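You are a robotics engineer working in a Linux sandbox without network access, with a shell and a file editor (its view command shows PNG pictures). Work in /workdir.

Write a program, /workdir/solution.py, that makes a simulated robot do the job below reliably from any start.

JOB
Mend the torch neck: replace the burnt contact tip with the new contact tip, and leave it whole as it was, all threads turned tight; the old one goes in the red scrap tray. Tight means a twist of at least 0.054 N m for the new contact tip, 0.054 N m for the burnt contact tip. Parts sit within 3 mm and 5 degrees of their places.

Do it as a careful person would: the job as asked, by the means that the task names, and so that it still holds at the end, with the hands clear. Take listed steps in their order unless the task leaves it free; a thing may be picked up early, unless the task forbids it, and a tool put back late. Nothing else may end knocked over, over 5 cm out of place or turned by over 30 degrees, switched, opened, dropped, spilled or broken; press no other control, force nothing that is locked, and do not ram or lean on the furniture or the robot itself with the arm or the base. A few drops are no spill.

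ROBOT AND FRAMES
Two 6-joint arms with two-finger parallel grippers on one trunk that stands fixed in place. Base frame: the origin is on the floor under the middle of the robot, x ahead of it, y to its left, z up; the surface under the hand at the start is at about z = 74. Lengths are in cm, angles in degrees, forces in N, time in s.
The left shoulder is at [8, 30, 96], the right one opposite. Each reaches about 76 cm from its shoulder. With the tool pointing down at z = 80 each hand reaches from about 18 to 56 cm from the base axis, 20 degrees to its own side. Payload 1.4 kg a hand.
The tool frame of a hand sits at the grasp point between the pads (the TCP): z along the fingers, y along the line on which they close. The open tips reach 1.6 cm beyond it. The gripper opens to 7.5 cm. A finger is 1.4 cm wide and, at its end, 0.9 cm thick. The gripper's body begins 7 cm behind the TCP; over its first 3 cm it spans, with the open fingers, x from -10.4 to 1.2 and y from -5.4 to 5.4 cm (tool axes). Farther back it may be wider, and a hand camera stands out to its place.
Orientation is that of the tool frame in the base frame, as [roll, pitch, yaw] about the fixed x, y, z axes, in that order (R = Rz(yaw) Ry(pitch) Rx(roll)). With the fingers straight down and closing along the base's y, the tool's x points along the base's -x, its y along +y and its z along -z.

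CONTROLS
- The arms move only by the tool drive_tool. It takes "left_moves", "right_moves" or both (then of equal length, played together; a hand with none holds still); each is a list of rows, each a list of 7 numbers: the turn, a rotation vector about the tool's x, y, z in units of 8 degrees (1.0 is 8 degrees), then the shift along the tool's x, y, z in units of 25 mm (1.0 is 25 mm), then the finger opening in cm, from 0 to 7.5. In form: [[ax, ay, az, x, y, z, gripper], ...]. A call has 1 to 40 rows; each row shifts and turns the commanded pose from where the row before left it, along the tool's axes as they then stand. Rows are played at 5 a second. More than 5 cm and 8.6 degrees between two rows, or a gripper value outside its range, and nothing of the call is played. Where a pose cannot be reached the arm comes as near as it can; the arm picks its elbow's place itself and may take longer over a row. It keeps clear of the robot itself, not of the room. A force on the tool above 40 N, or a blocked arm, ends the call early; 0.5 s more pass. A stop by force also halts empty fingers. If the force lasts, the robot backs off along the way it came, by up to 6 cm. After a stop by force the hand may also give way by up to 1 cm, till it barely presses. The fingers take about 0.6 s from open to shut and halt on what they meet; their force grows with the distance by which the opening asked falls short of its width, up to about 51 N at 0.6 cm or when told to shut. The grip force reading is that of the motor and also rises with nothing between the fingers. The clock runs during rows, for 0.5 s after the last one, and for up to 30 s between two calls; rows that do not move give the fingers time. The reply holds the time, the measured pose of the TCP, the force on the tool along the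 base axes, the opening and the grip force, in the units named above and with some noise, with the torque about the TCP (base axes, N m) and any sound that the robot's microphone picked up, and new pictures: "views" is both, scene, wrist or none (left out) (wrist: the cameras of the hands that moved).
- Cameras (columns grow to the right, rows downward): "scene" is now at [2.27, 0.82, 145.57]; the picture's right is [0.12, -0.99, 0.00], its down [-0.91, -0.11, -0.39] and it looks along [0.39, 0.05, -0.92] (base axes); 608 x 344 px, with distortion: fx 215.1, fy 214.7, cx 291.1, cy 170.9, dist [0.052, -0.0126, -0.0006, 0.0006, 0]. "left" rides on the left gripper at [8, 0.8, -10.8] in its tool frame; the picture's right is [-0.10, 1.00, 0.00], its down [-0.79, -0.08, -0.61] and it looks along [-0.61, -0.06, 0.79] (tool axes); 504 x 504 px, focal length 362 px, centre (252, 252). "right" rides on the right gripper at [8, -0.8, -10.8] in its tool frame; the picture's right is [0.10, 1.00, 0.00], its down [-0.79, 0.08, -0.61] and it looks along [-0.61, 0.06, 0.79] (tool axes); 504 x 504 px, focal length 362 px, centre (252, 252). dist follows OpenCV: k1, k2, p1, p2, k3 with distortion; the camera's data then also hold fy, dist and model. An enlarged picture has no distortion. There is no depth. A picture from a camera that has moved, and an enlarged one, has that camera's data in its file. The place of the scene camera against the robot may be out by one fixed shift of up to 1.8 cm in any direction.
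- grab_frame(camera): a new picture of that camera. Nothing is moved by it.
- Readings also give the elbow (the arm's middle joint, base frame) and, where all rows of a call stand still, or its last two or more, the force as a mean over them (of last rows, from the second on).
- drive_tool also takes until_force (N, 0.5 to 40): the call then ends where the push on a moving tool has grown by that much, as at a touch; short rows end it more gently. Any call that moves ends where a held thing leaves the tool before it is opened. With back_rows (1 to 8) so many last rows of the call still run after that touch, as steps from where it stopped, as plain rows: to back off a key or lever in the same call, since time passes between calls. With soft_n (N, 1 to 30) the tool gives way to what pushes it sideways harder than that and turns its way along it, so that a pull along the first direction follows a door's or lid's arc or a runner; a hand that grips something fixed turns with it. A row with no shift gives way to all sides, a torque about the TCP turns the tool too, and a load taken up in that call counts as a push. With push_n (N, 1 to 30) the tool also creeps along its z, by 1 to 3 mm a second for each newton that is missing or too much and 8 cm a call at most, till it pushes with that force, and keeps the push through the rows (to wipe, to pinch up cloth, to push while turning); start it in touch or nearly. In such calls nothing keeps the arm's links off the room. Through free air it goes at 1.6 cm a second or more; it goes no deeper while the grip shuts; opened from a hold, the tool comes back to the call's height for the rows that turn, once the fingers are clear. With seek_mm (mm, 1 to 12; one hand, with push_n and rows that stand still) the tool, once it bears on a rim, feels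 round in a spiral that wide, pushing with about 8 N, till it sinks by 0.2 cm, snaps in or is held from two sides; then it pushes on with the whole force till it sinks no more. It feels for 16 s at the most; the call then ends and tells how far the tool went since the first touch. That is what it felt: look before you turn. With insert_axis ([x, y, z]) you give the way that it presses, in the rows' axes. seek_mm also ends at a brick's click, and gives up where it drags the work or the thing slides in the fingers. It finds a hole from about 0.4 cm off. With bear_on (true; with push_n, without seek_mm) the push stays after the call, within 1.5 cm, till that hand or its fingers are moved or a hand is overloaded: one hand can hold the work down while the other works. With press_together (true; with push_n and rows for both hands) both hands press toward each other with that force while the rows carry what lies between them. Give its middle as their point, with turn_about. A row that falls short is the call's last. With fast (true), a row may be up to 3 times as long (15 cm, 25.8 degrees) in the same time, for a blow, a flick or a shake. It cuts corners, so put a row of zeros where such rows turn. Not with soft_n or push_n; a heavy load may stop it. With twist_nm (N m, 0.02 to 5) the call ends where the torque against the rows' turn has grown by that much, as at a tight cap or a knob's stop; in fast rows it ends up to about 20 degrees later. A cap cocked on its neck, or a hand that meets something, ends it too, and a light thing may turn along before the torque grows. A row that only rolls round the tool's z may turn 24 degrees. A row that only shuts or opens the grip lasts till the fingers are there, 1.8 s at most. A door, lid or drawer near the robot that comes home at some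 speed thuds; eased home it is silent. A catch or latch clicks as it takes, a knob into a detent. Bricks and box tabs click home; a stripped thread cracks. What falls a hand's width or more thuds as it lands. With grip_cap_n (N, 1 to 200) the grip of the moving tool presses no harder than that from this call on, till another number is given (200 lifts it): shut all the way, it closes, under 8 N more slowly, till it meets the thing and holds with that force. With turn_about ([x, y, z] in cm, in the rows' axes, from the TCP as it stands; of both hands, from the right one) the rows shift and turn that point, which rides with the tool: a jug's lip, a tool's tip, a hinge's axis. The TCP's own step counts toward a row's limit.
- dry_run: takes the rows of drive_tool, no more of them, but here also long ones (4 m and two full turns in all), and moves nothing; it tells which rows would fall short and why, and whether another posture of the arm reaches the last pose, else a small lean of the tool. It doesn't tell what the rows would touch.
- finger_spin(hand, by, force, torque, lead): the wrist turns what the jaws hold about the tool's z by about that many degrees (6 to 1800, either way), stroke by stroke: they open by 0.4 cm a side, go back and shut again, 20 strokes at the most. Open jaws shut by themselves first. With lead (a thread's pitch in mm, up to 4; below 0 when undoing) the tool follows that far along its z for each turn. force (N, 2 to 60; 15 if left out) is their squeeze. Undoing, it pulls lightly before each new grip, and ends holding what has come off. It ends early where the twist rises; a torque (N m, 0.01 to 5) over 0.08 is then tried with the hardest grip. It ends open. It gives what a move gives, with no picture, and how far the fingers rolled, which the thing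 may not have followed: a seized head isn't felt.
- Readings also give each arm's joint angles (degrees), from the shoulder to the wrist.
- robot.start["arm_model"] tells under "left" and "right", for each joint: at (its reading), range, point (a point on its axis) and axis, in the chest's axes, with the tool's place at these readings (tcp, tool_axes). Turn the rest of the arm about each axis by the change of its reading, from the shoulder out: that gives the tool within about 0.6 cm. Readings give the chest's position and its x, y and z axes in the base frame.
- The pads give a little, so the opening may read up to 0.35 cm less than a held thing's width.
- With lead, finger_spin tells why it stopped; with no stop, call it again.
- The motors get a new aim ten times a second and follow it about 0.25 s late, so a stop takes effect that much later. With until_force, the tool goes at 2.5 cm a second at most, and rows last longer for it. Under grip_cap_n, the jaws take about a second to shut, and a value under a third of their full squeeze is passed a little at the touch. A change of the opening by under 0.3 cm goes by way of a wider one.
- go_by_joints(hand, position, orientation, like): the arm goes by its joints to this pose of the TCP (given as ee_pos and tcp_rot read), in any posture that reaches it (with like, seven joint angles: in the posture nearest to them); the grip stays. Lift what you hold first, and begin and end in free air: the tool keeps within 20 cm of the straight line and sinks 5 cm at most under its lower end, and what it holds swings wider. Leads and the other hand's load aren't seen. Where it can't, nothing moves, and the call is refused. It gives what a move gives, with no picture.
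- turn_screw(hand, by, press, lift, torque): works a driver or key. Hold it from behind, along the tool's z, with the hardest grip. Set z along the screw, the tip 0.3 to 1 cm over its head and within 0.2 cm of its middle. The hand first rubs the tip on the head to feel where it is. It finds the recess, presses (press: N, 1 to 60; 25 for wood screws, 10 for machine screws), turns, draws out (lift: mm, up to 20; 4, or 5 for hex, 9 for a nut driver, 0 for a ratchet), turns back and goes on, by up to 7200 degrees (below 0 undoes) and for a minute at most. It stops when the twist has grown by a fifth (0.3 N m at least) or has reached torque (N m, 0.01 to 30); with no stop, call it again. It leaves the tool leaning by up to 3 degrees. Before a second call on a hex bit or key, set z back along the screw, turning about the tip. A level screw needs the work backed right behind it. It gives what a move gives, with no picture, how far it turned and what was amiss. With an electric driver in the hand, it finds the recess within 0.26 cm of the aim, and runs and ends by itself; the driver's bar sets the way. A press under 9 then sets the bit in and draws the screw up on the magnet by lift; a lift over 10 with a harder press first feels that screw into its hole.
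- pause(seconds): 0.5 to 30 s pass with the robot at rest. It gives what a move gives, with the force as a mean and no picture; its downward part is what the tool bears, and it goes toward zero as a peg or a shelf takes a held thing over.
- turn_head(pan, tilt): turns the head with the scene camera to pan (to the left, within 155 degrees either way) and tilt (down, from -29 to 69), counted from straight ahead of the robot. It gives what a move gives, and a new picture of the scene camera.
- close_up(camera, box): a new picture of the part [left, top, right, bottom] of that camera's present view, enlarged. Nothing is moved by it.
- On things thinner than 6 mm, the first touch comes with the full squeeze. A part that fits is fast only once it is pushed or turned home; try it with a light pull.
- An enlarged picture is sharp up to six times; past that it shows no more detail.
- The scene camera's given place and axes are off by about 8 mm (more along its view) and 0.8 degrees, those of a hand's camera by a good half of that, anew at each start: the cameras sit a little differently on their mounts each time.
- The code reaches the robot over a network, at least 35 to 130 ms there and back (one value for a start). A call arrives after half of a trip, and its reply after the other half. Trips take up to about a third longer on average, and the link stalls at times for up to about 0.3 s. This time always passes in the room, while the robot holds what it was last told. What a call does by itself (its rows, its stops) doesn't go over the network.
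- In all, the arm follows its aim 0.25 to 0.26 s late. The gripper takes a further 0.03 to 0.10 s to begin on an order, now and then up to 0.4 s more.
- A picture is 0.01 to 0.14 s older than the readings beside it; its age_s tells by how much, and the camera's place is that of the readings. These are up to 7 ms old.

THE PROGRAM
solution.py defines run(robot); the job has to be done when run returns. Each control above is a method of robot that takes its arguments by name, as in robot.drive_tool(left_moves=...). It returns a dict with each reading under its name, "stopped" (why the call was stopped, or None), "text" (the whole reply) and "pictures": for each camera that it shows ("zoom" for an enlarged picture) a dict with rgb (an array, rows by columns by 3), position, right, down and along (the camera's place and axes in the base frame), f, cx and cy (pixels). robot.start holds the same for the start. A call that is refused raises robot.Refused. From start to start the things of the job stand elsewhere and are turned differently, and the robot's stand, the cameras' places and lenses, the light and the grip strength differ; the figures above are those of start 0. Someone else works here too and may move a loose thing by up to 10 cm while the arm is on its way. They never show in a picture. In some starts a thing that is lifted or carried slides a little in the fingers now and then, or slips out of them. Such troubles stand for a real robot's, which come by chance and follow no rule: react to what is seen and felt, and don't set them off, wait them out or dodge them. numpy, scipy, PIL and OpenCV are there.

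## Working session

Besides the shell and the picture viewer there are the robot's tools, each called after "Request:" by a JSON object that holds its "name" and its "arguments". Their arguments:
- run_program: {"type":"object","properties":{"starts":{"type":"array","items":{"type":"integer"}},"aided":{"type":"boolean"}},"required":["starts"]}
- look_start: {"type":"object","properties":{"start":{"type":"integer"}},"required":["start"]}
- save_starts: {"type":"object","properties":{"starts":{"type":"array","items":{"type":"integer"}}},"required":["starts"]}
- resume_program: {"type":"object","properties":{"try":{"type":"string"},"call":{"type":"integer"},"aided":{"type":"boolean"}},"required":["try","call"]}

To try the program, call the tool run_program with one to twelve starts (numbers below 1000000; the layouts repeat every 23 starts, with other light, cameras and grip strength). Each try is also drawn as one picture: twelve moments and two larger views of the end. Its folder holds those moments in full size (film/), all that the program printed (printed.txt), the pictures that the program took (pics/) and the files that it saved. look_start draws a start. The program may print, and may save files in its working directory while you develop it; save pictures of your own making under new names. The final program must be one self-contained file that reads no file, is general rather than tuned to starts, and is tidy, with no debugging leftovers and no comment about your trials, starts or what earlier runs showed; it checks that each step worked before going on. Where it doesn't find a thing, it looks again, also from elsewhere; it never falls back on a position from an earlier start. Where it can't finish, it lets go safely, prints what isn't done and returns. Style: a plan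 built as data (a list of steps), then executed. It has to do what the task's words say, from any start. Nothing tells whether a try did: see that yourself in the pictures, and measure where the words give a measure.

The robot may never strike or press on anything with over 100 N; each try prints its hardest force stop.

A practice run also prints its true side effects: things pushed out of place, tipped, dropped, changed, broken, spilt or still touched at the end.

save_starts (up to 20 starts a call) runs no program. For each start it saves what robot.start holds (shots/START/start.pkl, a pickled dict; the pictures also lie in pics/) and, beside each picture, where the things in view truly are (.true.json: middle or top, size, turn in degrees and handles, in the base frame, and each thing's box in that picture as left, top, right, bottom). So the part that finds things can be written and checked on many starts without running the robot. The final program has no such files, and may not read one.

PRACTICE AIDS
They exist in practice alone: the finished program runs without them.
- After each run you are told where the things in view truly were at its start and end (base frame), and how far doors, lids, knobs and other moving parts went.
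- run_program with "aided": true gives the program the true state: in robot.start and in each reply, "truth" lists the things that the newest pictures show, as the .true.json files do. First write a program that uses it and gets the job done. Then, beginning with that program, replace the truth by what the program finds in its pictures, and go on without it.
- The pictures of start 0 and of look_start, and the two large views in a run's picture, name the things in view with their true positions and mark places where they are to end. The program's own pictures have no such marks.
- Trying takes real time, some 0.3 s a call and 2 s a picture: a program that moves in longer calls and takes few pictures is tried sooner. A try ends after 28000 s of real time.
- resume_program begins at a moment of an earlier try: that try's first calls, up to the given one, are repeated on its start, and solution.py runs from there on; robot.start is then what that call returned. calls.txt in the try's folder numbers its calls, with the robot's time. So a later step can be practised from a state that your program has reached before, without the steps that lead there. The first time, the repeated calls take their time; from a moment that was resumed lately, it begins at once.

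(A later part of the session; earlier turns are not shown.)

```bash
cd /workdir; cat src/e_hand.py
```

```text
# ---------------------------------------------------------------- the hand

HELD = np.array([0.0, 0.0, 1.0])    # the point between the pads through which a gripped part's axis runs
HOVER = 8.0                         # how far behind a grip the hand stops to look
CLEAR_VIEW = 0.62                   # a sighting of more than this quality is a sure one
# A fingertip and the edges of its outline, in the tool's frame with y counted outward from the pad.
FINGERTIP = np.array([0.68, 0.16, 1.42])
FINGER_EDGES = [((0.54, 0.005, 1.52), (-0.06, 0.005, 1.52), 12), ((0.64, 0.295, 1.29), (0.64, 0.46, 0.44), 12),
                ((0.68, 0.12, 1.415), (0.68, 0.22, 1.415), 7), ((0.65, 0.02, 1.39), (0.65, 0.07, 1.39), 4)]
# Views of the neck for the calibration: yaw from the arm's bearing, lean, distance, height over the nozzle's foot.
CALIBRATION_VIEWS = [(0, 20, 5, 13), (-55, 15, 3, 10.5), (-75, 45, 6, 7.5), (-25, 25, 4, 9.6), (0, 45, 6, 7.5),
                     (75, 45, 6, 7.5), (55, 15, 3, 10.5), (25, 8, 3, 10.5), (0, 15, 3, 9.6)]


@functools.lru_cache(maxsize=None)
def hand_points(opening):
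    """Points on the fingers, the body, the wrist and the camera, in the tool's frame."""
    points = []
    for back in (0.1, 0.8, 1.6, 2.6, 3.6, 4.6, 5.6, 6.6, 7.6):
        for x in np.linspace(-0.7 - 1.18 * back, 0.7, 2 + int(1.2 * back)):
            points += [(x, side * (opening / 2 + y), 1.6 - back) for y in (0, 0.9 + 0.18 * back) for side in (-1, 1)]
    points += itertools.product(np.linspace(-10.4, 1.2, 9), np.linspace(-5.4, 5.4, 9), (-6.5, -10))
    points += [3.5 * heading(yaw) + [-4.4, 0, z] for yaw in range(0, 360, 36) for z in range(-12, -28, -2)]
    points += itertools.product((6.9, 8.6, 10.3), (-2.5, -0.8, 0.8, 2.5), (-9.9, -11.6, -13.3))
    points += itertools.product((2.5, 4, 5.5), (-1.2, 1.2), (-11,))
    return np.array(points, float)


def upright(hold, foot, yaw):
    """The tool pose in which a held part stands upright with its foot at this point."""
    return pose(turn(UP * math.radians(yaw)), foot) @ np.linalg.inv(hold.frame())


def lean_of(hold):
    """The tool's lean at which a held part is upright."""
    return math.degrees(math.atan2(-hold.axis[0], -hold.axis[2]))


def skew(part, yaw):
    """By how many degrees a lying part's axis is off a yaw."""
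    return 0 if part.place.standing() else wrapped(2 * (yaw_of(part.place.axis) - yaw)) / 2


def grip_pose(part, yaw, lean):
    """The tool pose for gripping a part; for a lying one the yaw is drawn onto its axis."""
    lowest = 0.6 * math.cos(math.radians(lean)) + 0.7 * abs(math.sin(math.radians(lean)))
    rise = 0 if part.place.standing() else max(0, lowest + 0.08 - part.shape.radius)
    return tool_pose(part.place.at(part.grip) + rise * UP, yaw + skew(part, yaw), lean, HELD)


class Hand(Arm):
    """An arm that knows the bench: it keeps clear of things, looks at parts, and picks them up."""

    def __init__(self, robot, side, bench):
        super().__init__(robot, side)
        self.bench = bench
        self.part = self.hold = None    # the loose part in the fingers, and its pose in the tool's frame
        self.calibrated = False
        outward = 1 if side == "left" else -1
        self.rest_q = self.solve(tool_pose([30, 40 * outward, TABLE + 24], 22 * outward, 20))

    # -- keeping clear of things

    def outline(self):
        points = hand_points(round(self.opening, 1))
        if self.part is None:
            return points
        return np.vstack([points, self.part.shape.hull(self.hold.origin, self.hold.axis)[:, ::3].reshape(-1, 3)])

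    def clearance(self, q):
        points = apply(self.tool(q), self.outline())
        return min(self.bench.distances(points).min(), points[:, 2].min() - TABLE)

    def room(self, tool, opening, skip=()):
        """The hand's clearance in a pose, as a share of what is wanted; little is wanted near the grip."""
        local = hand_points(round(opening, 1))
        points, far = apply(tool, local), np.linalg.norm(local - HELD, axis=1)
        gaps = np.minimum(self.bench.distances(points, skip), np.where(far > 4, points[:, 2] - TABLE, np.inf))
        return (gaps / np.minimum(0.3 + 0.12 * far, 1.5)).min()

    def raised(self, q, level):
        """A posture over this one in which all of the hand is above a level; failing that, the same posture."""
        tool = self.tool(q)
        bearing = self.bearing(tool[:3, 3])
        for tilt, out in ((0, 0), (8, 0), (0, 3), (16, 0), (-8, 3), (24, 0), (0, 7), (32, 0), (45, 0), (30, -5)):
            tilted = swung(tool, tool[:3, 3], heading(bearing - 90) * math.radians(tilt))
            lift = level - apply(tilted, self.outline())[:, 2].min()
            if tilt == 0 and lift <= 0:
                break
            found = self.solve(shifted(tilted, max(lift, 0) * UP + out * heading(bearing)), q, margin=2)
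            if found is not None:
                return found
        return q

    def travel(self, goal):
        """Go to a posture: up, over all things on the bench, and down; if need be, by way of the middle of the reach."""
        wanted = min(1.5, self.clearance(self.q) - 0.3, self.clearance(goal) - 0.3)
        gap = min(0.3, self.body_gap(self.q) - 0.3)
        middles = [[]] + [[np.array([bearing, 22, 62, 75, 90, 0])] for bearing in ((self.q + goal)[0] / 2, self.q[0], goal[0])]
        for middle, level in itertools.product(middles, TABLE + np.array([8.5, 12, 15.5, 19, 23])):
            stops = [self.q, self.raised(self.q, level), *middle, self.raised(goal, level), goal]
            path = []
            for a, b in zip(stops, stops[1:]):
                path += [] if a is b else self.sweep(b, a) + [b]
            if all(self.clearance(q) > wanted and self.body_gap(q) > gap for q in path):
                return self.follow(path)
        raise Trouble("the %s hand has no free way" % self.side)

    def go(self, tool):
        goal = self.solve(tool)
        if goal is None:
            raise Trouble("a place is out of the %s arm's reach" % self.side)
        self.travel(goal)

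    def resting(self):
        return np.abs(self.q - self.rest_q).max() < 5

    def rest(self):
        if not self.resting():
            self.travel(self.rest_q)

    def widest_turn(self, poses, most, opening):
        """The widest span of yaws, up to `most` degrees, in which the hand can take all of `poses(yaw)`; or None."""
        bearing = self.bearing(poses(0)[0][:3, 3])

        @functools.lru_cache(maxsize=None)
        def works(yaw):
            tools = poses(bearing + yaw)
            return all(self.room(tool, opening) > 0.6 and self.solve(tool, margin=4) is not None for tool in tools)
        for span in range(most, -1, -20):
            for middle in sorted(range(-120, 121, 10), key=abs):
                if all(works(yaw) for yaw in range(middle - span // 2, middle + span // 2 + 1, 10)):
                    return bearing + middle - span // 2, bearing + middle + span // 2
        return None

    # -- looking

    def viewpoint(self, point, yaw, lean):
        """A free posture with the hand at a point and as little more than this lean as its reach allows, or None."""
        goals = (self.solve(tool_pose(point, yaw, lean + more)) for more in range(0, 41, 5))
        return next((goal for goal in goals if goal is not None and self.clearance(goal) > 1.0), None)

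    def hidden(self, points):
        """Which points, in the hand camera's frame, the gripper hides."""
        share = np.linspace(0.01, 0.7, 70)[:, None]
        x, y, z = np.moveaxis(apply(self.eye(), points[:, None] * (1 - share)), -1, 0)
        back, out = 1.65 - z, np.abs(y) - self.opening / 2
        finger = (back > 0) & (out > 0.04) & (out < 0.4 + 0.25 * back) & (x < 0.75) & (x > -0.7 - 1.18 * back)
        return (finger | ((z < -5.8) & (x < 1.3) & (np.abs(y) < 5.5))).any(1)

    def sight(self, shape, colour, guess, reach, doubt, frame=None):
        """Find a part within `reach` cm and about `doubt` degrees of a guess, or None. Both are in the
        room's frame, unless the camera's pose in another frame is given."""
        frame = self.camera() if frame is None else frame
        guess = guess.moved(np.linalg.inv(frame))
        origin = guess.origin
        if reach > 0.8:
            picture = self.snap()
            origin, score = match(shape, picture, colour(picture), origin, guess.axis, reach)
            if score < 0.25:
                return None
        picture = self.zoom(shape.hull(origin, guess.axis))
        origin, score = match(shape, picture, colour(picture), origin, guess.axis, 0.8)
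        found = fit(shape, picture, origin, guess.axis, doubt, self.hidden)
        note("sight", arm=self, picture=picture, found=found, shape=shape, guess=guess, score=score)
        return found.moved(frame) if found.quality > 0.45 and score > 0.15 else None

    def examine(self, part, around, reach):
        """Look for a part, standing or lying, within `reach` cm of a point; its pose in the room, or None."""
        for guesses in self.bench.candidates(part, self.snap())[:3]:
            if np.linalg.norm((guesses[0].at(part.shape.middle) - around)[:2]) > reach:
                continue
            lying = [guess for guess in guesses if not guess.standing()]
            turned = [guess for guess in lying if guess.axis @ lying[0].axis < 0]
            chosen = [guess for guess in guesses if guess.standing() or guess in lying[:1] + turned[:1]]
            seen = [guess.moved(np.linalg.inv(self.camera())) for guess in chosen]
            picture = self.zoom([part.shape.hull(guess.origin, guess.axis) for guess in seen], 6)
            colour, best = part.colour(picture), Sighting(around, UP, 0.45)
            for guess, start in zip(chosen, seen):
                origin = match(part.shape, picture, colour, start.origin, start.axis, 1.0)[0]
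                found = fit(part.shape, picture, origin, start.axis, 2 if guess.standing() else 6, self.hidden)
                note("sight", arm=self, picture=picture, found=found, shape=part.shape, guess=start, score=guess.quality)
                found = found.moved(self.camera())
                middle = found.at(part.shape.middle)
                rise, along = (middle - guess.at(part.shape.middle))[2], middle - self.camera()[:3, 3]
                if not -0.9 < rise < 1.7:    # a part that merges with its shadow seems nearer than it is
                    middle = middle - along * rise / along[2]
                    found = Sighting(middle - part.shape.middle * guess.axis, guess.axis, min(found.quality, CLEAR_VIEW))
                if found.quality > best.quality and abs(rise) < 3.5:
                    best = found
                if best.quality > 0.72:
                    break
            if best.quality > 0.45:
                return best
        return None

    def check_hold(self):
        """See how the held part sits in the fingers now; whether it could be made out."""
        shape, middle = self.part.shape, self.hold.at(self.part.grip)
        for reach, swing in ((0.8, 0), (2.5, 0), (2.5, 20), (2.5, -20), (2.5, 40), (2.5, -40)):
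            self.feel()
            guess = self.hold.moved(swung(np.eye(4), middle, [0, math.radians(swing), 0]))
            found = self.sight(shape, self.part.colour, guess, reach, 10, self.eye())
            if found is not None and abs(found.at(self.part.grip)[1]) < 0.4:
                self.hold = found
                return True
        return False

    def feel(self):
        """Make sure that the held part is still between the pads."""
        if self.opening < 0.5:
            name, self.part = self.part.name, None
            raise Trouble("the %s slipped out of the fingers" % name)

    # -- calibration

    def watch_fingertip(self, side, evidence):
        """Add to the evidence of where the hand camera sees a fingertip of the open hand; what lies behind it
        changes from view to view. Returns the fingertip in the tool's frame, the ray to it, and the evidence."""
        in_tool = pose(np.diag([1, side, 1]), [0, side * 3.75, 0])
        finger = np.linalg.inv(self.mount) @ in_tool
        picture = self.zoom(apply(finger, FINGERTIP), most=4.5)
        down, right = np.gradient(cv2.GaussianBlur(picture["rgb"].astype(np.float32), (0, 0), 1.1), axis=(0, 1))
        size = len(down)
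        for a, b, count in FINGER_EDGES:
            points = pixel(picture, apply(finger, np.linspace(a, b, count))) - pixel(picture, apply(finger, FINGERTIP))
            x, y = unit(points[-1] - points[0]).tolist()
            edge = np.linalg.norm(down * x - right * y, axis=2) - np.linalg.norm(right * x + down * y, axis=2)
            edge = np.pad(np.log1p(np.maximum(edge, 0) / 2), size)
            evidence += sum(edge[row:row + size, column:column + size] for column, row in np.rint(points).astype(int) + size)
        at = np.unravel_index(np.argmax(evidence), evidence.shape)
        note("fingertip", side_=side, at=at, top=evidence.max())
        return apply(in_tool, FINGERTIP), ray(picture, at[::-1]), evidence

    def fit_errors(self, views, fingertips, shape):
        """Fit the arm's errors to its views of the upright neck and of its own fingertips.
        Returns by how many times their usual error each view and the worse fingertip miss."""
        def misses(errors):
            eye, out = self.eye(errors), []
            for q, slack, seen in views:
                found = seen.moved(self.tool(q, slack, errors) @ eye)
                out.append((found.at(shape.middle) - self.bench.neck - shape.middle * UP) / 0.08)
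                out.append(np.degrees(found.axis[:2]) / (0.3 if shape is NOZZLE else 1.0))
            for end, direction, _ in fingertips:
                end = apply(np.linalg.inv(eye), end)
                out.append((end[:2] - direction[:2] * end[2]) / 0.015)
            return np.concatenate(out + [errors / ERROR_SIZE])
        result = least_squares(misses, np.zeros(len(ERROR_SIZE)), loss="soft_l1", f_scale=2.0, max_nfev=40)
        self.errors, left = result.x, np.abs(result.fun[:-len(ERROR_SIZE)])
        note("calibrate", errors=result.x, rest=result.fun[:-len(result.x)])
        return left[:-4].reshape(-1, 5).max(1), left[-4:].max()

    def calibrate(self):
        """Look at the neck from all sides, to learn where the hand and its camera truly are."""
        neck = self.bench.neck
        shape, colour = (NOZZLE, copper) if self.bench.on_neck(self.bench.nozzle) else (HOLDER, brass)
        views, misses, finger_miss = [], np.zeros(0), 0
        fingertips = [(None, None, 0)] * 2
        self.errors = np.zeros(len(ERROR_SIZE))
        self.fingers(7.5)
        for offset, lean, distance, height in CALIBRATION_VIEWS:
            yaw = self.bearing(neck) + offset
            point = neck + UP * (height if views else max(height, 13)) - distance * heading(yaw)
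            goal = self.viewpoint(point, yaw, lean)
            if goal is None:
                continue
            if not views:
                fingertips = [self.watch_fingertip(side, known[2]) for side, known in zip((-1, 1), fingertips)]
            self.travel(goal)
            if len(views) < 4 or finger_miss > 4:
                fingertips = [self.watch_fingertip(side, known[2]) for side, known in zip((-1, 1), fingertips)]
            seen = self.sight(shape, colour, Sighting(neck, UP), 2.5 if views else 7, 8)
            if seen is not None:
                views.append((self.q, self.slack, seen.moved(np.linalg.inv(self.camera()))))
                misses, finger_miss = self.fit_errors(views, fingertips, shape)
        if (misses < 3).sum() < 4 or finger_miss > 8:
            raise Trouble("the %s hand's views of the neck and of its fingers don't agree" % self.side)
        self.calibrated = True

    # -- gripping

    def grips(self, part, skip):
        """The ways (cost, yaw, lean) in which the hand could grip a part and touch nothing but the parts in `skip`."""
        place, opening = part.place, 2 * part.shape.radius + 2.2
        bearing = self.bearing(part.middle())
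        if place.standing():
            choices = itertools.product(bearing + np.arange(-105, 106, 15), (15, 22, 30, 38, 45, 52))
        else:
            choices = itertools.product(yaw_of(place.axis) + np.array([0, 180]), (-28, -15, 0, 15, 30, 40, 50))
        for yaw, lean in choices:
            tool = grip_pose(part, yaw, lean)
            room = min(self.room(backed(tool, back), opening, skip) for back in (0, 2, 4, 6, HOVER))
            for back in (0, HOVER):
                line = np.linspace(part.middle(), apply(backed(tool, back), self.eye()[:3, 3]), 20)[2:]
                room = min(room, 0.6 + self.bench.distances(line, skip).min() / 2)
            held_at = lean if part is self.bench.burnt else lean_of(place.moved(np.linalg.inv(tool)))
            if room > 0.4:
                cost = abs(held_at - 15) / 25 + (held_at < -30) + (wrapped(yaw - bearing) / 70) ** 2
                cost += 2 * sum(hand is self and abs(wrapped(yaw - y)) < 20 and abs(lean - l) < 10 for hand, y, l in part.tried)
                yield cost + 6 * max(0, 1.3 - room) ** 2, yaw, lean

    def pinches(self, part):
        """The ways (cost, tool pose, opening) in which the hand could get any hold on a part, coming straight down.
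        The fingers may close on a lying part at an angle, which turns it."""
        shape, place, bearing = part.shape, part.place, self.bearing(part.middle())
        floor = place.origin[2] if place.standing() else part.middle()[2] - shape.radius
        shares = [0.5] if place.standing() else [0.5, 0.3, 0.7, 0.13, 0.85]
        for share, yaw in itertools.product(shares, bearing + np.arange(-120, 121, 10)):
            point, off = place.at(share * shape.length), math.radians(abs(skew(part, yaw)))
            if off > math.radians(52):
                continue
            opening = min(7.5, (2 * shape.radius + 1.8 * math.sin(off)) / math.cos(off) + 1.5)
            for lean, roll in itertools.product((-28, -15, 0, 15, 28, 40), (0, -12, 12)):
                tool = swung(tool_pose(point, yaw, lean, HELD), point, heading(yaw) * math.radians(roll))
                rise = max(0, floor + 0.15 - apply(tool, hand_points(round(opening, 1))[:8])[:, 2].min())
                tool = shifted(tool, rise * UP)
                room = self.room(tool, opening) if rise < 0.55 else 0
                if room > 0.45 and self.room(shifted(tool, 2 * UP), opening) > 0.45:
                    cost = 2 * off ** 2 + 3 * abs(share - 0.5) + abs(roll) / 20 + rise
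                    yield cost + 8 * max(0, 1.1 - room) ** 2, tool, opening

    def can_slide(self, part, tool, opening, shift):
        """Whether the hand can come down to a pose, slide a part by a shift, and draw back."""
        tools = [shifted(tool, share * shift) for share in (1, 0.75, 0.5, 0.25)]
        tools += [backed(tools[0], 5), shifted(tool, 5 * UP)]
        return all(self.room(t, opening, [part]) > 0.45 for t in tools) and all(self.solve(t) is not None for t in tools[::2])

    def lifted(self, part, tool):
        """Where the hand takes a part that it has gripped."""
        return shifted(tool, 8.5 * UP) if self.bench.on_neck(part) else shifted(backed(tool, 5), 2 * UP)

    def close_in(self, part, yaw, lean):
        """From the hover, bring the fingers round a part, watching it all the way, and shut them."""
        def look():
            found = self.sight(part.shape, part.colour, part.place, 0.8, 2 if part.place.standing() else 6)
            if found is None:
                raise Trouble("the %s is not where it was" % part.name)
            part.place = found
            return grip_pose(part, yaw, lean)
        tolerance = (0.2, 0.1, 0.2, 2.5, 6) if part.place.standing() else (0.25, 0.15, 0.1, 2.5, 4)
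        self.anchor()
        self.slide(backed(grip_pose(part, yaw, lean), 3.5), 0.8)
        self.slide(look(), 0.5)
        for _ in range(3):
            target = look()
            if np.abs(self.miss(target, HELD, tolerance)[0]).max() < 1.3:
                break
            self.settle(target, HELD, tolerance, 4)
        hold = part.place.moved(np.linalg.inv(self.tool()))
        self.fingers(2 * part.shape.radius + 0.7, 2, grip_cap_n=200)
        self.fingers(0)
        self.check_grip(part)
        hold.origin[1] -= hold.at(part.grip)[1]
        self.part, self.hold = part, hold

    def check_grip(self, part):
        if abs(self.opening - 2 * part.shape.radius) > 0.5:
            raise Trouble("the fingers did not close on the %s" % part.name)

    def pull(self, height, enough, gently=False):
        """Pull upward with growing force, by aiming up to `height` cm higher; whether the hand rose `enough`.
        A gentle pull ends as soon as the hand's lag and the force together show that it is held."""
        start, q = self.tool(), self.q
        aims = self.led(self.line(shifted(start, (height - 0.01) * UP), 0.2))
        for last in range(3, len(aims) + 1, 3):
            self.send(aims[last - 3:last] + [aims[last - 1]])
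            aimed, rose = 0.2 * last, (self.tool() - start)[2, 3]
            note("pull", aim=round(aimed, 1), rose=round(rose, 2), force=self.force)
            if rose > enough:
                return True
            if gently and aimed - rose - 0.05 * self.force[2] > 0.5 + 0.4 * aimed:
                break
        self.send([q])
        return False

    def comes_free(self):
        """Whether what the fingers hold follows a light pull."""
        return self.pull(1.8, 0.65, gently=True)

    def let_go(self, back=5.0):
        """Open the fingers a little and draw them back from what they held."""
        self.anchor()
        self.fingers(min(7.5, self.opening + 2.2) if self.grip < 1 else self.grip)
        self.part = None
        self.slide(backed(self.tool(), back), 0.8)

    def laid(self, point, yaw, lean):
        """The tool pose in which the held part just touches down, with its middle over a point."""
        tool = tool_pose(point, yaw, lean)
        middle, lowest = apply(tool, self.hold.at(self.part.shape.middle)), apply(tool, self.outline())[:, 2].min()
        return shifted(tool, point - [middle[0], middle[1], lowest])

    def way_down(self, point, leans, rise, aside=0):
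        """The best yaw and lean for putting the held part down at a point from `rise` cm over it, or None.
        The yaw is to be about `aside` degrees off the arm's bearing."""
        choices = itertools.product(range(-90, 91, 15), leans)
        for offset, lean in sorted(choices, key=lambda choice: abs(abs(choice[0]) - aside) + 2 * abs(choice[1] - leans[0])):
            yaw = self.bearing(point) + offset
            tool = self.laid(point, yaw, lean)
            tools = [tool, shifted(tool, 5 * UP), shifted(tool, rise * UP), backed(tool, 5), backed(tool, rise)]
            if all(self.room(t, self.opening + 2) > 0.9 and self.solve(t) is not None for t in tools):
                return yaw, lean
        return None
```

```bash
cd /workdir; sed -n 1,340p src/f_job.py
```

```text
# ---------------------------------------------------------------- the job

STROKE = 120            # degrees by which one stroke turns a tip
MOST_STROKES = 30
SCREW_GRIP = 4.4        # the height at which the fingers turn a tip
STROKE_RISE = 0.04      # how far a tip travels in one stroke
CLUTCH_GRIP = 40        # N: the pads slip on a tip well above the twist that is asked, and spare the thread
TIGHT_TWIST = 0.054     # N m
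PECKS = (0, 0, -0.12, 0.12, -0.24, 0.24, 0, -0.36, 0.36, -0.18, 0.18, 0)    # shifts along the camera's ray, for a search
ATTEMPTS = 10


class Job:
    """The steps of the job, and what has been done of it."""

    def __init__(self, robot):
        self.robot, self.bench = robot, Bench()
        self.hands = [Hand(robot, side, self.bench) for side in ("left", "right")]
        self.hand = self.box = self.picture = self.dark_at_first = None
        self.cramped = None    # a part that can't be seen or gripped where it is
        self.pans = itertools.cycle([0, 25, -25])
        self.thread = 0        # degrees that it took to undo the burnt tip
        self.scrapped = self.tight = self.closed = False

    # -- looking over the bench

    def overview(self):
        """A picture of the bench from the head, with both hands out of its way."""
        for hand in self.hands:
            hand.rest()
        picture = self.robot.close_up(camera="scene", box=self.box)["pictures"]["zoom"]
        self.picture = dict(picture, camera=camera_pose(picture), cast=colour_cast(picture["rgb"]))
        note("overview", picture=self.picture)
        return self.picture

    def look_round(self):
        bench = self.bench
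        view = self.robot.turn_head(pan=next(self.pans), tilt=58)["pictures"]["scene"]
        corners = [(x, y, TABLE) for x in (18, 76) for y in (-42, 42)]
        corners = np.clip(pixel(view, apply(np.linalg.inv(camera_pose(view)), corners)), 0, view["rgb"].shape[1::-1])
        self.box = np.r_[corners.min(0), corners.max(0)].astype(int).tolist()
        picture = self.overview()
        if not bench.find_neck(picture):
            raise Trouble("the torch neck is not to be seen")
        if not bench.find_tray(picture):
            raise Trouble("the scrap tray is not to be seen")
        self.dark_at_first = cv2.dilate(sooty(picture), np.ones((3, 3), np.uint8))
        bench.nozzle.place, bench.burnt.place = Sighting(bench.neck, UP), Sighting(bench.neck + SEAT_HEIGHT * UP, UP)
        self.survey(picture)
        others = [bench.tray[:3, 3]] + ([bench.new.middle()] if bench.new.place else [])
        self.hand = min(self.hands, key=lambda hand: max(hand.reach(bench.neck) + 12, *map(hand.reach, others)))

    def survey(self, picture=None):
        """Bring what is known of the loose things up to date."""
        bench, picture = self.bench, picture or self.overview()
        bench.find_leaflet(picture)
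        bench.find_tray(picture)
        for part in bench.parts:
            if bench.on_neck(part) or (part is bench.burnt and self.scrapped) or (self.hand and self.hand.part is part):
                continue
            colour = part.colour(picture) * (1 - self.dark_at_first if part is bench.burnt else 1)
            part.likely = [guesses[0] for guesses in bench.candidates(part, picture, colour)[:3]]
            if part.likely and part.likely[0].quality > 0.65:
                part.place = part.likely[0]
            note("survey", name=part.name, likely=[(p.origin, p.axis, round(p.quality, 2)) for p in part.likely])

    def search(self, part):
        """Look for a part with the hand camera: wherever the head sees something like it, then all round the neck."""
        hand, neck = self.hand, self.bench.neck
        across = heading(hand.bearing(neck) + 90)
        points = [place.at(part.shape.middle) for place in dict.fromkeys(part.likely + [part.place]) if place is not None]
        looks = [(point, 0) for point in points] + list(itertools.product(points[:1], (-75, 75)))
        looks += [(neck + aside * across, offset) for offset, aside in
                  ((-70, 0), (70, 0), (0, 0), (0, 15), (0, -15), (-70, -14), (70, 14))]
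        best = None
        for point, offset in looks:
            yaw = hand.bearing(point) + offset
            goals = (hand.viewpoint(point + rise * UP - 9 * heading(yaw), yaw, 0) for rise in (9, 14, 19))
            goal = next((goal for goal in goals if goal is not None), None)
            if goal is None:
                continue
            hand.travel(goal)
            found = hand.examine(part, neck, 40)
            if found is not None and (best is None or found.quality > best.quality):
                best = found
                if best.quality > CLEAR_VIEW:
                    break
        part.place = best
        if best is None:
            self.cramped = part
            raise Trouble("the %s is not to be seen" % part.name)

    def look_at_neck(self):
        """See whether a part that has been lost sits on the neck."""
        bench, hand = self.bench, self.hand
        lost = [part for part in bench.parts if part.place is None and part is not hand.part]
        lost = [part for part in lost if not (part is bench.burnt and self.scrapped)]
        if not lost or hand.part is not None or not hand.calibrated:
            return
        yaw = hand.bearing(bench.neck)
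        goal = hand.viewpoint(bench.neck + 11 * UP - 4 * heading(yaw), yaw, 15)
        if goal is None:
            return
        hand.travel(goal)
        hand.fingers(7.5)
        for part in lost:
            place = Sighting(bench.neck + UP * (0 if part is bench.nozzle else SEAT_HEIGHT), UP)
            found = hand.sight(part.shape, part.colour, place, 1.2, 4)
            if found is not None and np.linalg.norm(found.origin - place.origin) < 1.2:
                part.place = place

    # -- fetching and putting down

    def use(self, hand):
        if hand is not self.hand:
            self.hand.rest()
            self.hand = hand
        if not hand.calibrated:
            hand.calibrate()

    def yaws_at_neck(self, hand, part, hold):
        """The span of yaws in which the hand can fit a part that it holds so, or None."""
        if lean_of(hold) < -30:    # the part would hide the holder from the camera
            return None
        heights, span = ((0, 8), 0) if part is self.bench.nozzle else ((SEAT_HEIGHT + 0.4, 6), STROKE)
        yaws = hand.widest_turn(lambda yaw: [upright(hold, self.bench.neck + h * UP, yaw) for h in heights],
                                span, 2 * part.shape.radius)
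        return yaws if yaws and yaws[1] - yaws[0] >= span / 3 else None

    def serves(self, hand, part, hold):
        """Whether the hand could take a part, held so, to where it has to go."""
        if part is self.bench.burnt:
            reaches = [other.reach(self.bench.tray[:3, 3]) for other in self.hands]
            return hand.reach(self.bench.tray[:3, 3]) <= max(50, min(reaches))
        return self.bench.on_neck(part) or self.yaws_at_neck(hand, part, hold) is not None

    def choose_grip(self, part):
        """The hand, yaw and lean with which a part is best picked up, or None. If need be, a finger may brush a loose tip."""
        for skip in ([part], [part, self.bench.burnt, self.bench.new]):
            grips = [(cost + (hand is not self.hand) * (1 if hand.calibrated else 2.5), hand, yaw, lean)
                     for hand in self.hands for cost, yaw, lean in hand.grips(part, skip)]
            usable, fallback = {}, None
            for cost, hand, yaw, lean in sorted(grips, key=lambda grip: grip[0]):
                tool = grip_pose(part, yaw, lean)
                if any(hand.solve(t, margin=4) is None for t in (tool, backed(tool, HOVER), hand.lifted(part, tool))):
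                    continue
                hold = part.place.moved(np.linalg.inv(tool))
                key = hand, round(lean_of(hold) / 3)
                if key not in usable:
                    usable[key] = self.serves(hand, part, hold)
                if usable[key]:
                    note("grip", name=part.name, hand=hand.side, yaw=round(wrapped(yaw - hand.bearing(part.middle()))), lean=lean, held=round(lean_of(hold)), cost=round(cost, 2))
                    return hand, yaw, lean
                fallback = fallback or (hand, yaw, lean)
            if fallback is not None:
                note("grip", name=part.name, fallback=fallback[0].side, yaw=round(wrapped(fallback[1] - fallback[0].bearing(part.middle()))), lean=fallback[2])
                return fallback
        return None

    def hover_at(self, part):
        """Bring open fingers before a part, following it if it is not where it was. Returns the grip that is meant."""
        bench, seen = self.bench, self.bench.on_neck(part)
        for _ in range(5):
            if not seen:
                self.survey()
                if part.place is None or part.doubted:
                    self.search(part)
            if part is bench.burnt and bench.in_tray(part.middle()):
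                raise Trouble("the burnt tip is in the scrap tray already")
            part.doubted, guess, grip = True, part.place, self.choose_grip(part)
            if not bench.on_neck(part) and (grip is None or len(part.tried) > 2):
                self.cramped = part
            if grip is None or self.cramped is part:
                raise Trouble("there is no way to grip the %s where it is" % part.name)
            hand, yaw, lean = grip
            self.use(hand)
            part.tried.append(grip)
            hand.fingers(2 * part.shape.radius + 2.2, grip_cap_n=200)
            hand.go(backed(grip_pose(part, yaw, lean), HOVER))
            if bench.on_neck(part):
                part.place = hand.sight(part.shape, part.colour, guess, 2.5, 3)
                if part.place is None:
                    raise Trouble("the %s is not to be seen on the neck" % part.name)
            else:
                part.place = hand.examine(part, part.middle(), 12)
            seen = part.place is not None
            if seen and np.linalg.norm(part.place.origin - guess.origin) < 1.5 and angle(part.place.axis, guess.axis) < 15:
                return grip
            note("ELSEWHERE", name=part.name, guess=guess.origin, found=part.place and part.place.origin)
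            part.tried.pop()
        raise Trouble("the %s is not where it seems to be" % part.name)

    def fetch(self, part):
        """Have a part in the fingers, wherever it is now."""
        if self.hand.part is part:
            return
        if self.hand.part is not None:
            self.put_down()
        hand, yaw, lean = self.hover_at(part)
        hand.close_in(part, yaw, lean)
        tool = hand.tool()
        target = hand.lifted(part, tool)
        if self.bench.on_neck(part) and not hand.pull(4.8, 1.2):
            raise Trouble("the %s does not come off" % part.name)
        part.place = None
        hand.slide(shifted(tool, UP * max(2.0, (hand.tool() - tool)[2, 3] + 0.5)), 0.5)
        hand.slide(target, 0.6)
        hand.feel()
        part.doubted, part.tried = False, []

    def choose_drag(self, part):
        """The hand, tool pose, opening and shift with which a part is best slid into the open, or None."""
        bench = self.bench
        middle, bare = part.middle(), bench.bare(self.picture)

        def gaps(shift):
            return bench.distances(np.linspace(middle, middle + shift, 11), [part])

        def cost(shift):
            point = middle + shift
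            free = min(bare[tuple(cell_of(point))] + 2, gaps(shift)[-1] + 1, 0.7 * np.linalg.norm((point - bench.neck)[:2]), 7)
            return 0.1 * np.linalg.norm(shift) + 0.2 * max(abs(self.hand.reach(point) - 37) - 7, 0) - free
        shifts = [far * heading(yaw) for far in (4, 7, 10, 13) for yaw in range(0, 360, 20)]
        shifts = [shift for shift in shifts if (np.diff(np.minimum(gaps(shift), part.shape.length / 2 + 1)) > -0.1).all()]
        shifts.sort(key=cost)
        pinches = [(price + (hand is not self.hand), hand, tool, opening)
                   for hand in self.hands for price, tool, opening in hand.pinches(part)]
        ways = ((hand, tool, opening, shift) for _, hand, tool, opening in sorted(pinches, key=lambda pinch: pinch[0])
                if all(hand.solve(shifted(tool, rise * UP)) is not None for rise in (0, HOVER))
                for shift in shifts[:15] if hand.can_slide(part, tool, opening, shift))
        return next(ways, None)

    def drag(self, part):
        """Get any hold on a part and slide it into the open; whether there was a way to."""
        self.search(part)
        way = self.choose_drag(part)
        if way is None:
            return False
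        hand, tool, opening, shift = way
        note("drag", name=part.name, hand=hand.side, middle=part.middle(), shift=shift, opening=round(opening, 1), z=tool[:3, 2], y=tool[:3, 1], axis=part.place.axis)
        self.use(hand)
        hand.fingers(opening, grip_cap_n=15)
        hand.go(shifted(tool, HOVER * UP))
        hand.anchor()
        hand.slide(shifted(tool, 0.5 * UP), 0.5)
        hand.settle(tool, HELD, (0.25, 0.2, 0.12, 2.5, 4), 4)
        hand.fingers(0, 8)
        if hand.opening < 0.5:
            raise Trouble("the fingers did not close on the %s" % part.name)
        hand.slide(shifted(tool, shift + 0.15 * UP), 0.4)
        part.place = part.place.moved(shifted(np.eye(4), shift))
        hand.let_go()
        return True

    def put_down(self, avoid=()):
        """Stand or lay the held part on a bare piece of the bench, out of the way of what is still to be done.
        A part that can't be stood up is laid across the arm's bearing, where it is easiest to grip anew."""
        bench, hand, part = self.bench, self.hand, self.hand.part
        lean, aside = lean_of(hand.hold), 0
        if not -29 < lean < 54:
            lean, aside = lean - math.copysign(90, lean), 80
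        needed = [np.full(3, np.inf), *avoid]
        if bench.new.place is not None and not bench.on_neck(bench.new):
            grip = self.choose_grip(bench.new)
            tools = [backed(grip_pose(bench.new, *grip[1:]), back) for back in (0, HOVER)] if grip else []
            needed += [point for tool in tools for point in apply(tool, hand_points(3.4)) if point[2] < TABLE + 9]
        needed, bare = np.array(needed), bench.bare(self.picture)

        def cost(point):
            away = np.linalg.norm((needed - point)[:, :2], axis=1).min()
            free = min(bare[tuple(cell_of(point))], bench.distances(point[None] + UP)[0], 6.5)
            stretch = max(abs(hand.reach(point) - 37) - 7, 0)
            return 0.3 * np.linalg.norm((point - bench.neck)[:2]) + 0.2 * stretch - free - min(away, 5)
        floor = bench.neck - NECK_HEIGHT * UP
        points = [floor + far * heading(yaw) for far in range(6, 23, 2) for yaw in range(0, 360, 12)]
        for point in sorted(points, key=cost)[:40]:
            way = hand.way_down(point, [lean], HOVER + 2, aside) if bare[tuple(cell_of(point))] > 3 else None
            if way is not None:
                break
        else:
            raise Trouble("there is no room on the bench for the %s" % part.name)
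        note("put_down", point=point, yaw=round(way[0] - hand.bearing(point)), lean=round(way[1]), bare=round(bare[tuple(cell_of(point))], 1))
        hand.go(shifted(hand.laid(point, *way), 4 * UP))
        hand.feel()
        if part is not bench.burnt and hand.check_hold():
            way = way[0], lean + wrapped(4 * (lean_of(hand.hold) - lean)) / 4
        target = hand.laid(point, *way)
        hand.anchor()
        hand.slide(shifted(target, UP), 0.7)
        hand.slide(shifted(target, -0.7 * UP), 0.25)
        note("down", rest=(hand.tool() - target)[:3, 3], force=hand.force)
        hand.feel()
        part.place = hand.hold.moved(hand.tool())
        hand.let_go()

    # -- turning a tip

    def reach_for_tip(self, way):
        """Bring the open fingers round the tip on the neck. Returns the pose at which a stroke begins, and its turn."""
        hand, neck = self.hand, self.bench.neck
        best = None
        for lean in (15, 22, 30, 38):
            yaws = hand.widest_turn(lambda yaw: [tool_pose(neck + h * UP, yaw, lean, HELD) for h in (SCREW_GRIP, 9)], STROKE, 3.0)
            if yaws and (best is None or yaws[1] - yaws[0] > best[2] - best[1] + 1):
                best = lean, *yaws
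            if best and best[2] - best[1] > STROKE - 1:
                break
        if best is None or best[2] - best[1] < STROKE / 3:
            raise Trouble("the %s hand can't turn round the neck" % hand.side)
        lean, low, high = best
        start = tool_pose(neck + SCREW_GRIP * UP, low if way > 0 else high, lean, HELD)
        hand.fingers(3.2)
        hand.go(shifted(start, 4.5 * UP))
        hand.anchor()
        if hand.sight(HOLDER, brass, Sighting(neck, UP), 0.8, 2) is None:
            raise Trouble("the tip's holder is not to be seen")
        hand.slide(start, 0.6)
        note("strokes", lean=lean, low=low - hand.bearing(neck), high=high - hand.bearing(neck))
        return start, way * (high - low)

    def stroke(self, part, start, degrees, grip):
        """Grip the tip on the neck and turn it once. Returns the twist that the hand feels at the end."""
        hand = self.hand
        if hand.settle(start, HELD, (0.15, 0.2, 0.2, 1.5, 6)) > 3:
            raise Trouble("the fingers can't be brought round the %s" % part.name)
        hand.fingers(0, 4 if grip > 100 else 7, grip_cap_n=grip)
        if hand.opening < 0.5:
            part.place = None
        hand.check_grip(part)
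        start = shifted(start, UP * (apply(hand.tool(), HELD) - apply(start, HELD)))
        path = hand.arc(start, self.bench.neck, degrees, STROKE_RISE * degrees / STROKE)
        aims = hand.led(path)
        hand.send(aims + aims[-1:] * 2)
        twist = -math.copysign(1, degrees) * hand.moment[2]
        note("stroke", twist=twist, lag=(hand.q - hand.aim).round(1), force=hand.force, moment=hand.moment, at=apply(hand.tool(), HELD) - self.bench.neck, o=hand.opening)
        hand.send(path[-1:])
        return twist
```

```bash
cd /workdir; sed -n 340,670p src/f_job.py; cat src/z_dev.py src/z_drop.py
```

```text
    def stroke_back(self, start, degrees):
        hand, neck = self.hand, self.bench.neck
        hand.fingers(3.0, 3)
        hand.follow(hand.arc(swung(start, neck, UP * math.radians(degrees)), neck, -degrees))

    def height_on_neck(self, part, expected):
        """How high the foot of a part on the neck is, measured against the neck itself; None if it is not there."""
        hand, neck = self.hand, self.bench.neck
        found = hand.sight(part.shape, part.colour, Sighting(neck + expected * UP, UP), 0.8, 2)
        if found is None:
            return None
        eye, middle = hand.camera()[:3, 3], found.at(part.shape.middle)
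        holder = None if part is self.bench.nozzle else hand.sight(HOLDER, brass, Sighting(neck, UP), 0.8, 2)
        base = neck + HOLDER.middle * UP if holder is None else holder.at(HOLDER.middle)
        far = np.linalg.norm((neck - eye)[:2])
        levels = [eye[2] + (p - eye)[2] * far / np.linalg.norm((p - eye)[:2]) for p in (middle, base)]
        height = levels[0] - part.shape.middle - levels[1] + HOLDER.middle
        note("height", name=part.name, height=height, plain=found.origin - neck)
        return height if np.linalg.norm((middle - base)[:2]) < 0.7 else None

    # -- fitting a part to the neck

    def mouth(self):
        """Where the hand camera sees the middle of the holder's top."""
        holder = self.hand.sight(HOLDER, brass, Sighting(self.bench.neck, UP), 0.8, 1.5)
        if holder is None or np.linalg.norm(holder.origin - self.bench.neck) > 1.2:
            raise Trouble("the tip's holder is not to be seen")
        return holder.at(HOLDER.middle) + (MOUTH_HEIGHT - HOLDER.middle) * UP

    def line_up(self, yaw, height):
        """Hold the part upright with its foot at a height over the holder's top. Returns the middle of that top."""
        hand, tolerance = self.hand, (0.2, 0.2, 0.3, 2, 8)
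        for _ in range(3):
            if not hand.check_hold():
                raise Trouble("the %s can't be made out in the fingers" % hand.part.name)
            mouth = self.mouth()
            target = upright(hand.hold, mouth + height * UP, yaw)
            miss = np.abs(hand.miss(target, hand.hold.origin, tolerance)[0]).max()
            if miss > 2.5:
                hand.slide(target, 0.4)
            if hand.settle(target, hand.hold.origin, tolerance) < 1.3 and miss < 2.5:
                break
        return mouth

    def peck(self, aim, yaw, depth):
        """Lower the held part onto a point, aiming `depth` below it. Returns the tool's pose before that."""
        hand, foot = self.hand, self.hand.hold.origin
        way, step = hand.shoulder_way(foot)
        over = hand.tool(hand.trace([upright(hand.hold, aim, yaw)])[0] + 0.6 * step)
        hand.settle(over, foot, (0.06, 0.06, 0.25, 1.2, 8), 8, way)
        over = hand.tool()
        hand.bob(foot, aim[2] - depth)
        hand.feel()
        return over

    def feel_in(self, yaw, depth, sunk, aside):
        """Peck at the holder's top till the held part's foot goes `sunk` deeper than it does on the rim; a first
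        peck `aside` gauges that rim. Returns the point at which the foot went in."""
        hand = self.hand
        mouth = self.line_up(yaw, 0.8)
        aim, rests = mouth + aside * heading(yaw + 90), []
        for shift in PECKS:
            over = self.peck(aim, yaw, depth)
            level = apply(hand.tool(), hand.hold.origin)[2]
            rim = np.median([apply(tool, hand.hold.origin)[2] for tool in rests] or [mouth[2] - 0.25])
            note("peck", aim=aim - mouth, foot=apply(hand.tool(), hand.hold.origin) - mouth, rim=round(rim - mouth[2], 2), force=hand.force)
            if level < rim - sunk and (rests or not aside):
                return aim
            rests.append(hand.tool())
            hand.check_hold()
            # A picture tells little along the camera's ray; that the foot rests on the rim makes up for it.
            foot = apply(hand.tool(), hand.hold.origin)
            off, along = foot - self.mouth(), unit(foot - hand.camera()[:3, 3])
            note("off", seen=off, along=along)
            off -= along * off[2] * along[2] / (along[2] ** 2 + 0.07)
            start = apply(over, hand.hold.origin)
            aim = start + hand.shoulder_way(hand.hold.origin)[0] * (mouth - start)[2]
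            aim[:2] += shift * unit(along[:2]) - off[:2]
            hand.bob(hand.hold.origin, foot[2] + 0.75)
        raise Trouble("the %s does not go over the holder's top" % hand.part.name)

    def bring_to_neck(self, part, height):
        """Fetch a part and hold it over the neck. Returns the span of yaws that is open to the hand."""
        self.fetch(part)
        hand = self.hand
        yaws = self.yaws_at_neck(hand, part, hand.hold) if hand.check_hold() else None
        if yaws is None:
            self.put_down()
            raise Trouble("the %s has to be gripped anew" % part.name)
        hand.go(upright(hand.hold, self.bench.neck + height * UP, yaws[1]))
        hand.anchor()
        return yaws

    # -- the steps

    def calibrate(self):
        self.hand.calibrate()

    def take_nozzle_off(self):
        self.fetch(self.bench.nozzle)
        self.hand.check_hold()
        self.put_down()

    def make_room(self):
        """Drag the cramped part into the open; failing that, move the nozzle, which may hide or block it."""
        part, nozzle = self.cramped, self.bench.nozzle
        self.cramped, part.tried = None, []
        if part.place is not None and self.drag(part):
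            return
        if part is not nozzle and nozzle.place is not None and not self.bench.on_neck(nozzle):
            before = nozzle.middle()
            if part.place is None or np.linalg.norm(part.middle() - before) < 12:
                self.fetch(nozzle)
                self.hand.check_hold()
                self.put_down([before] + ([] if part.place is None else [part.middle()]))

    def unscrew(self):
        hand, burnt = self.hand, self.bench.burnt
        start, degrees = self.reach_for_tip(1)
        for _ in range(MOST_STROKES):
            self.stroke(burnt, start, degrees, 200)
            self.thread += degrees
            tool = hand.tool()
            if hand.comes_free():
                hold = Sighting(self.bench.neck + (MOUTH_HEIGHT - 0.3) * UP, UP).moved(np.linalg.inv(tool))
                hand.part, hand.hold, burnt.place = burnt, hold, None
                hand.slide(shifted(tool, 3.5 * UP), 0.5)
                return hand.feel()
            self.stroke_back(start, degrees)
        raise Trouble("the burnt tip does not come loose")

    def scrap(self):
        bench, burnt = self.bench, self.bench.burnt
        if self.hand.part is not burnt:
            self.scrapped = burnt.place is not None and bench.in_tray(burnt.middle())
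            if self.scrapped:
                return
            self.fetch(burnt)
        hand = self.hand
        for _ in range(2):
            tray, target = bench.tray, self.way_into_tray()
            if np.abs(hand.miss(shifted(target, HOVER * UP), HELD, (1.2, 1.2, 1.2, 5, 10))[0]).max() > 1:
                hand.go(shifted(target, HOVER * UP))
                self.look_at_tray()
        hand.anchor()
        for height in (4, 0):
            if np.linalg.norm((bench.tray - tray)[:3, 3]) > 1.5:
                raise Trouble("the scrap tray has moved")
            hand.slide(shifted(target, height * UP), 0.6)
            self.look_at_tray()
        if not bench.in_tray(apply(hand.tool(), hand.hold.at(burnt.shape.middle)), margin=1.5):
            raise Trouble("the scrap tray has moved")
        hand.let_go(HOVER)
        picture = hand.snap()
        note("hand", arm=hand, picture=picture)
        bench.find_tray(picture)
        self.scrapped = any(bench.in_tray(guesses[0].at(burnt.shape.middle)) for guesses in bench.candidates(burnt, picture))
        if not self.scrapped:
            self.survey()
            self.scrapped = burnt.place is None or bench.in_tray(burnt.middle())

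    def way_into_tray(self):
        """The tool pose in which the held part is let go, as near the middle of the tray's floor as can be."""
        hand = self.hand
        for across, height, along in itertools.product((0, -1.3, 1.3), (0.3, 1.5), (0, -2.5, 2.5)):
            point = apply(self.bench.tray, [along, across, TRAY_FLOOR + height])
            way = hand.way_down(point, [15, -8, 0, 8, 22, 30, 38, 45, 52], HOVER)
            if way is not None:
                note("tray_way", along=along, height=height, yaw=round(way[0] - hand.bearing(point)), lean=way[1])
                return hand.laid(point, *way)
        self.put_down()
        raise Trouble("the scrap tray is out of the %s hand's reach" % hand.side)

    def look_at_tray(self):
        self.hand.feel()
        if not self.bench.find_tray(self.hand.snap()):
            picture = self.robot.close_up(camera="scene", box=self.box)["pictures"]["zoom"]
            if not self.bench.find_tray(dict(picture, camera=camera_pose(picture), cast=self.picture["cast"])):
                raise Trouble("the scrap tray is not to be seen")

    def start_tip(self):
        new = self.bench.new
        low, high = self.bring_to_neck(new, 5.5)
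        hand = self.hand
        for _ in range(3):
            self.feel_in(high, depth=0.7, sunk=0.14, aside=0.45)
            hand.anchor()
            hand.follow(hand.arc(shifted(hand.tool(), -0.35 * UP), self.bench.neck, low - high, -STROKE_RISE))
            note("turned", foot=apply(hand.tool(), hand.hold.origin) - self.bench.neck, force=hand.force)
            hand.feel()
            if not hand.comes_free():
                break
            hand.slide(shifted(hand.tool(), 1.5 * UP), 0.4)
            hand.feel()
            hand.go(upright(hand.hold, self.bench.neck + 5 * UP, high))
        else:
            raise Trouble("the new tip does not take the thread")
        new.place = Sighting(self.bench.neck + SEAT_HEIGHT * UP, UP)
        hand.let_go(4)
        if self.height_on_neck(new, MOUTH_HEIGHT - 0.4) is None:
            new.place = None
            raise Trouble("the new tip did not stay in the holder")

    def tighten(self):
        """Turn till the tip sits on its shoulder and the pads slip on it against more than the twist that is asked."""
        hand, new = self.hand, self.bench.new
        start, degrees = self.reach_for_tip(-1)
        twists = []
        for count in range(1, MOST_STROKES):
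            twists.append(self.stroke(new, start, degrees, CLUTCH_GRIP))
            self.stroke_back(start, degrees)
            if count * abs(degrees) > self.thread and count > 2 and min(twists[-2:]) > TIGHT_TWIST + 0.04:
                height = self.height_on_neck(new, SEAT_HEIGHT)
                if height is not None and height < SEAT_HEIGHT + 0.2:
                    self.tight = True
                    return hand.let_go()
        raise Trouble("the new tip does not come tight")

    def fit_nozzle(self):
        bench, nozzle = self.bench, self.bench.nozzle
        yaw = self.bring_to_neck(nozzle, 8)[1]
        hand = self.hand
        hand.slide(upright(hand.hold, self.line_up(yaw, 4.1) + 0.9 * UP, yaw), 0.4)
        neck = self.feel_in(yaw, depth=1.4, sunk=0.5, aside=0) - MOUTH_HEIGHT * UP
        aims = hand.led(hand.line(upright(hand.hold, neck, yaw), 0.25))
        aims += [aims[-1] + force * hand.per_newton(hand.hold.origin) for force in range(2, 33, 2)]
        snapped = False
        for first in range(0, len(aims), 2):
            hand.send(aims[first:first + 2])
            height = (apply(hand.tool(), hand.hold.origin) - neck)[2]
            note("push", foot=apply(hand.tool(), hand.hold.origin) - neck, force=hand.force, tilt=np.degrees(hand.hold.moved(hand.tool()).axis[:2]))
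            if snapped or hand.force[2] > 32:
                break
            snapped = "snap" in hand.reply["text"] and height < 0.6
        hand.anchor()
        tool = hand.tool()
        if hand.comes_free():
            hand.slide(shifted(tool, (8 - height) * UP), 0.5)
            raise Trouble("the nozzle does not snap on")
        nozzle.place = Sighting(bench.neck, UP)
        hand.let_go(HOVER)
        height = self.height_on_neck(nozzle, 0)
        if height is None or height > (0.25 if snapped else 0.12):
            raise Trouble("the nozzle is not home")
        self.closed = True

    def withdraw(self):
        for hand in self.hands:
            hand.rest()

    # -- after trouble

    def recover(self):
        """Get the hand clear, keeping only a part that is loose in it, and look at the bench anew."""
        hand = self.hand
        if hand is None:
            return
        hand.read(self.robot.pause(seconds=1.0))
        hand.anchor()
        part = hand.part
        if part is not None and hand.opening > 0.5:
            part.place = hand.hold.moved(hand.tool())
            if not self.bench.on_neck(part) or hand.comes_free():
                level = self.bench.neck[2] + 8 if self.bench.on_neck(part) else TABLE + 5
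                lift = max(0, level - part.place.origin[2])
                part.place = None
                return hand.slide(shifted(hand.tool(), lift * UP), 0.5)
        elif part is not None:
            part.place = hand.part = None
        if hand.grip < 1 or hand.clearance(hand.q) < 2:
            hand.let_go(4)
        self.look_at_neck()
        self.survey()

    def give_up(self):
        if self.hand is not None and self.hand.part is not None:
            self.put_down()
        self.withdraw()


Step = collections.namedtuple("Step", "name act done")
PLAN = [
    Step("find the torch neck and the scrap tray", Job.look_round, lambda job: job.hand is not None),
    Step("calibrate the hand on the neck", Job.calibrate, lambda job: job.hand.calibrated),
    Step("take the nozzle off", Job.take_nozzle_off,
         lambda job: job.tight or not (job.bench.on_neck(job.bench.nozzle) or job.hand.part is job.bench.nozzle)),
    Step("make room to grip a cramped part", Job.make_room, lambda job: job.cramped is None),
    Step("unscrew the burnt tip", Job.unscrew, lambda job: not job.bench.on_neck(job.bench.burnt)),
    Step("put the burnt tip in the scrap tray", Job.scrap, lambda job: job.scrapped),
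    Step("start the new tip in its thread", Job.start_tip, lambda job: job.bench.on_neck(job.bench.new)),
    Step("screw the new tip tight", Job.tighten, lambda job: job.tight),
    Step("push the nozzle back on", Job.fit_nozzle, lambda job: job.closed),
    Step("draw the hands clear", Job.withdraw, lambda job: all(hand.resting() for hand in job.hands)),
]


def run(robot):
    job, tries = Job(robot), collections.Counter()

    def attempt(act):
        try:
            act(job)
        except (Trouble, robot.Refused) as trouble:
            print("Trouble:", trouble)
            note("TROUBLE", what=trouble)
            return False
        return True

    while True:
        step = next((step for step in PLAN if not step.done(job)), None)
        if step is None:
            print("Done: the new tip is tight, the nozzle is on, and the burnt tip is in the scrap tray.")
            return
        tries[step] += 1
        if tries[step] > ATTEMPTS:
            attempt(Job.give_up)
            print("Not done:", "; ".join(left.name for left in PLAN if job.hand is None or not left.done(job)))
            return
        note("STEP", name=step.name)
        if not attempt(step.act):
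            attempt(Job.recover)


_run = run
def run(robot):
    try: _run(Spy(robot))
    finally: dump()


# dev hook: let a part fall in the middle of a carry
import random as _random, hashlib as _hash
_H = {}
def _arm_hook(robot):
    rng = _random.Random(_hash.md5(repr((robot.start["left_ee_pos"], robot.start["right_ee_pos"], SALT)).encode()).hexdigest())
    _H.update(rng=rng, name=rng.choice(NAMES), skip=0, left=1)
    if _H["name"] == "nozzle": _H["skip"] = rng.choice([0, 1])
    log("HOOK plan", _H["name"], _H["skip"])
_travel = Hand.travel
def _hooked(self, goal):
    if self.part is not None and self.part.name == _H["name"] and _H["left"]:
        if _H["skip"]:
            _H["skip"] -= 1
        else:
            _H["left"] -= 1
            follow = self.follow
            def cut(path):
                del self.follow
                near = [i + 1 for i, q in enumerate(path) if np.linalg.norm((self.tool(q)[:3, 3] - self.bench.neck)[:2]) < 4.5]
                k = _H["rng"].choice(near) if near else _H["rng"].randrange(1, len(path) + 1)
                aims = self.led(path)[:k]
                grips = [0.0] * len(aims); grips[-1] = 4.0
                self.send(aims + aims[-1:] * 2, grips + [4.0, 4.0])
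                self.fingers(0, 5)
                log("HOOK dropped", self.part.name, k, len(path), self.tool()[:3, 3])
                self.feel()
            self.follow = cut
    return _travel(self, goal)
Hand.travel = _hooked
_run2 = run
def run(robot):
    _arm_hook(robot); _run2(robot)
SALT, NAMES = 1, ["nozzle", "burnt tip", "new tip"]
```

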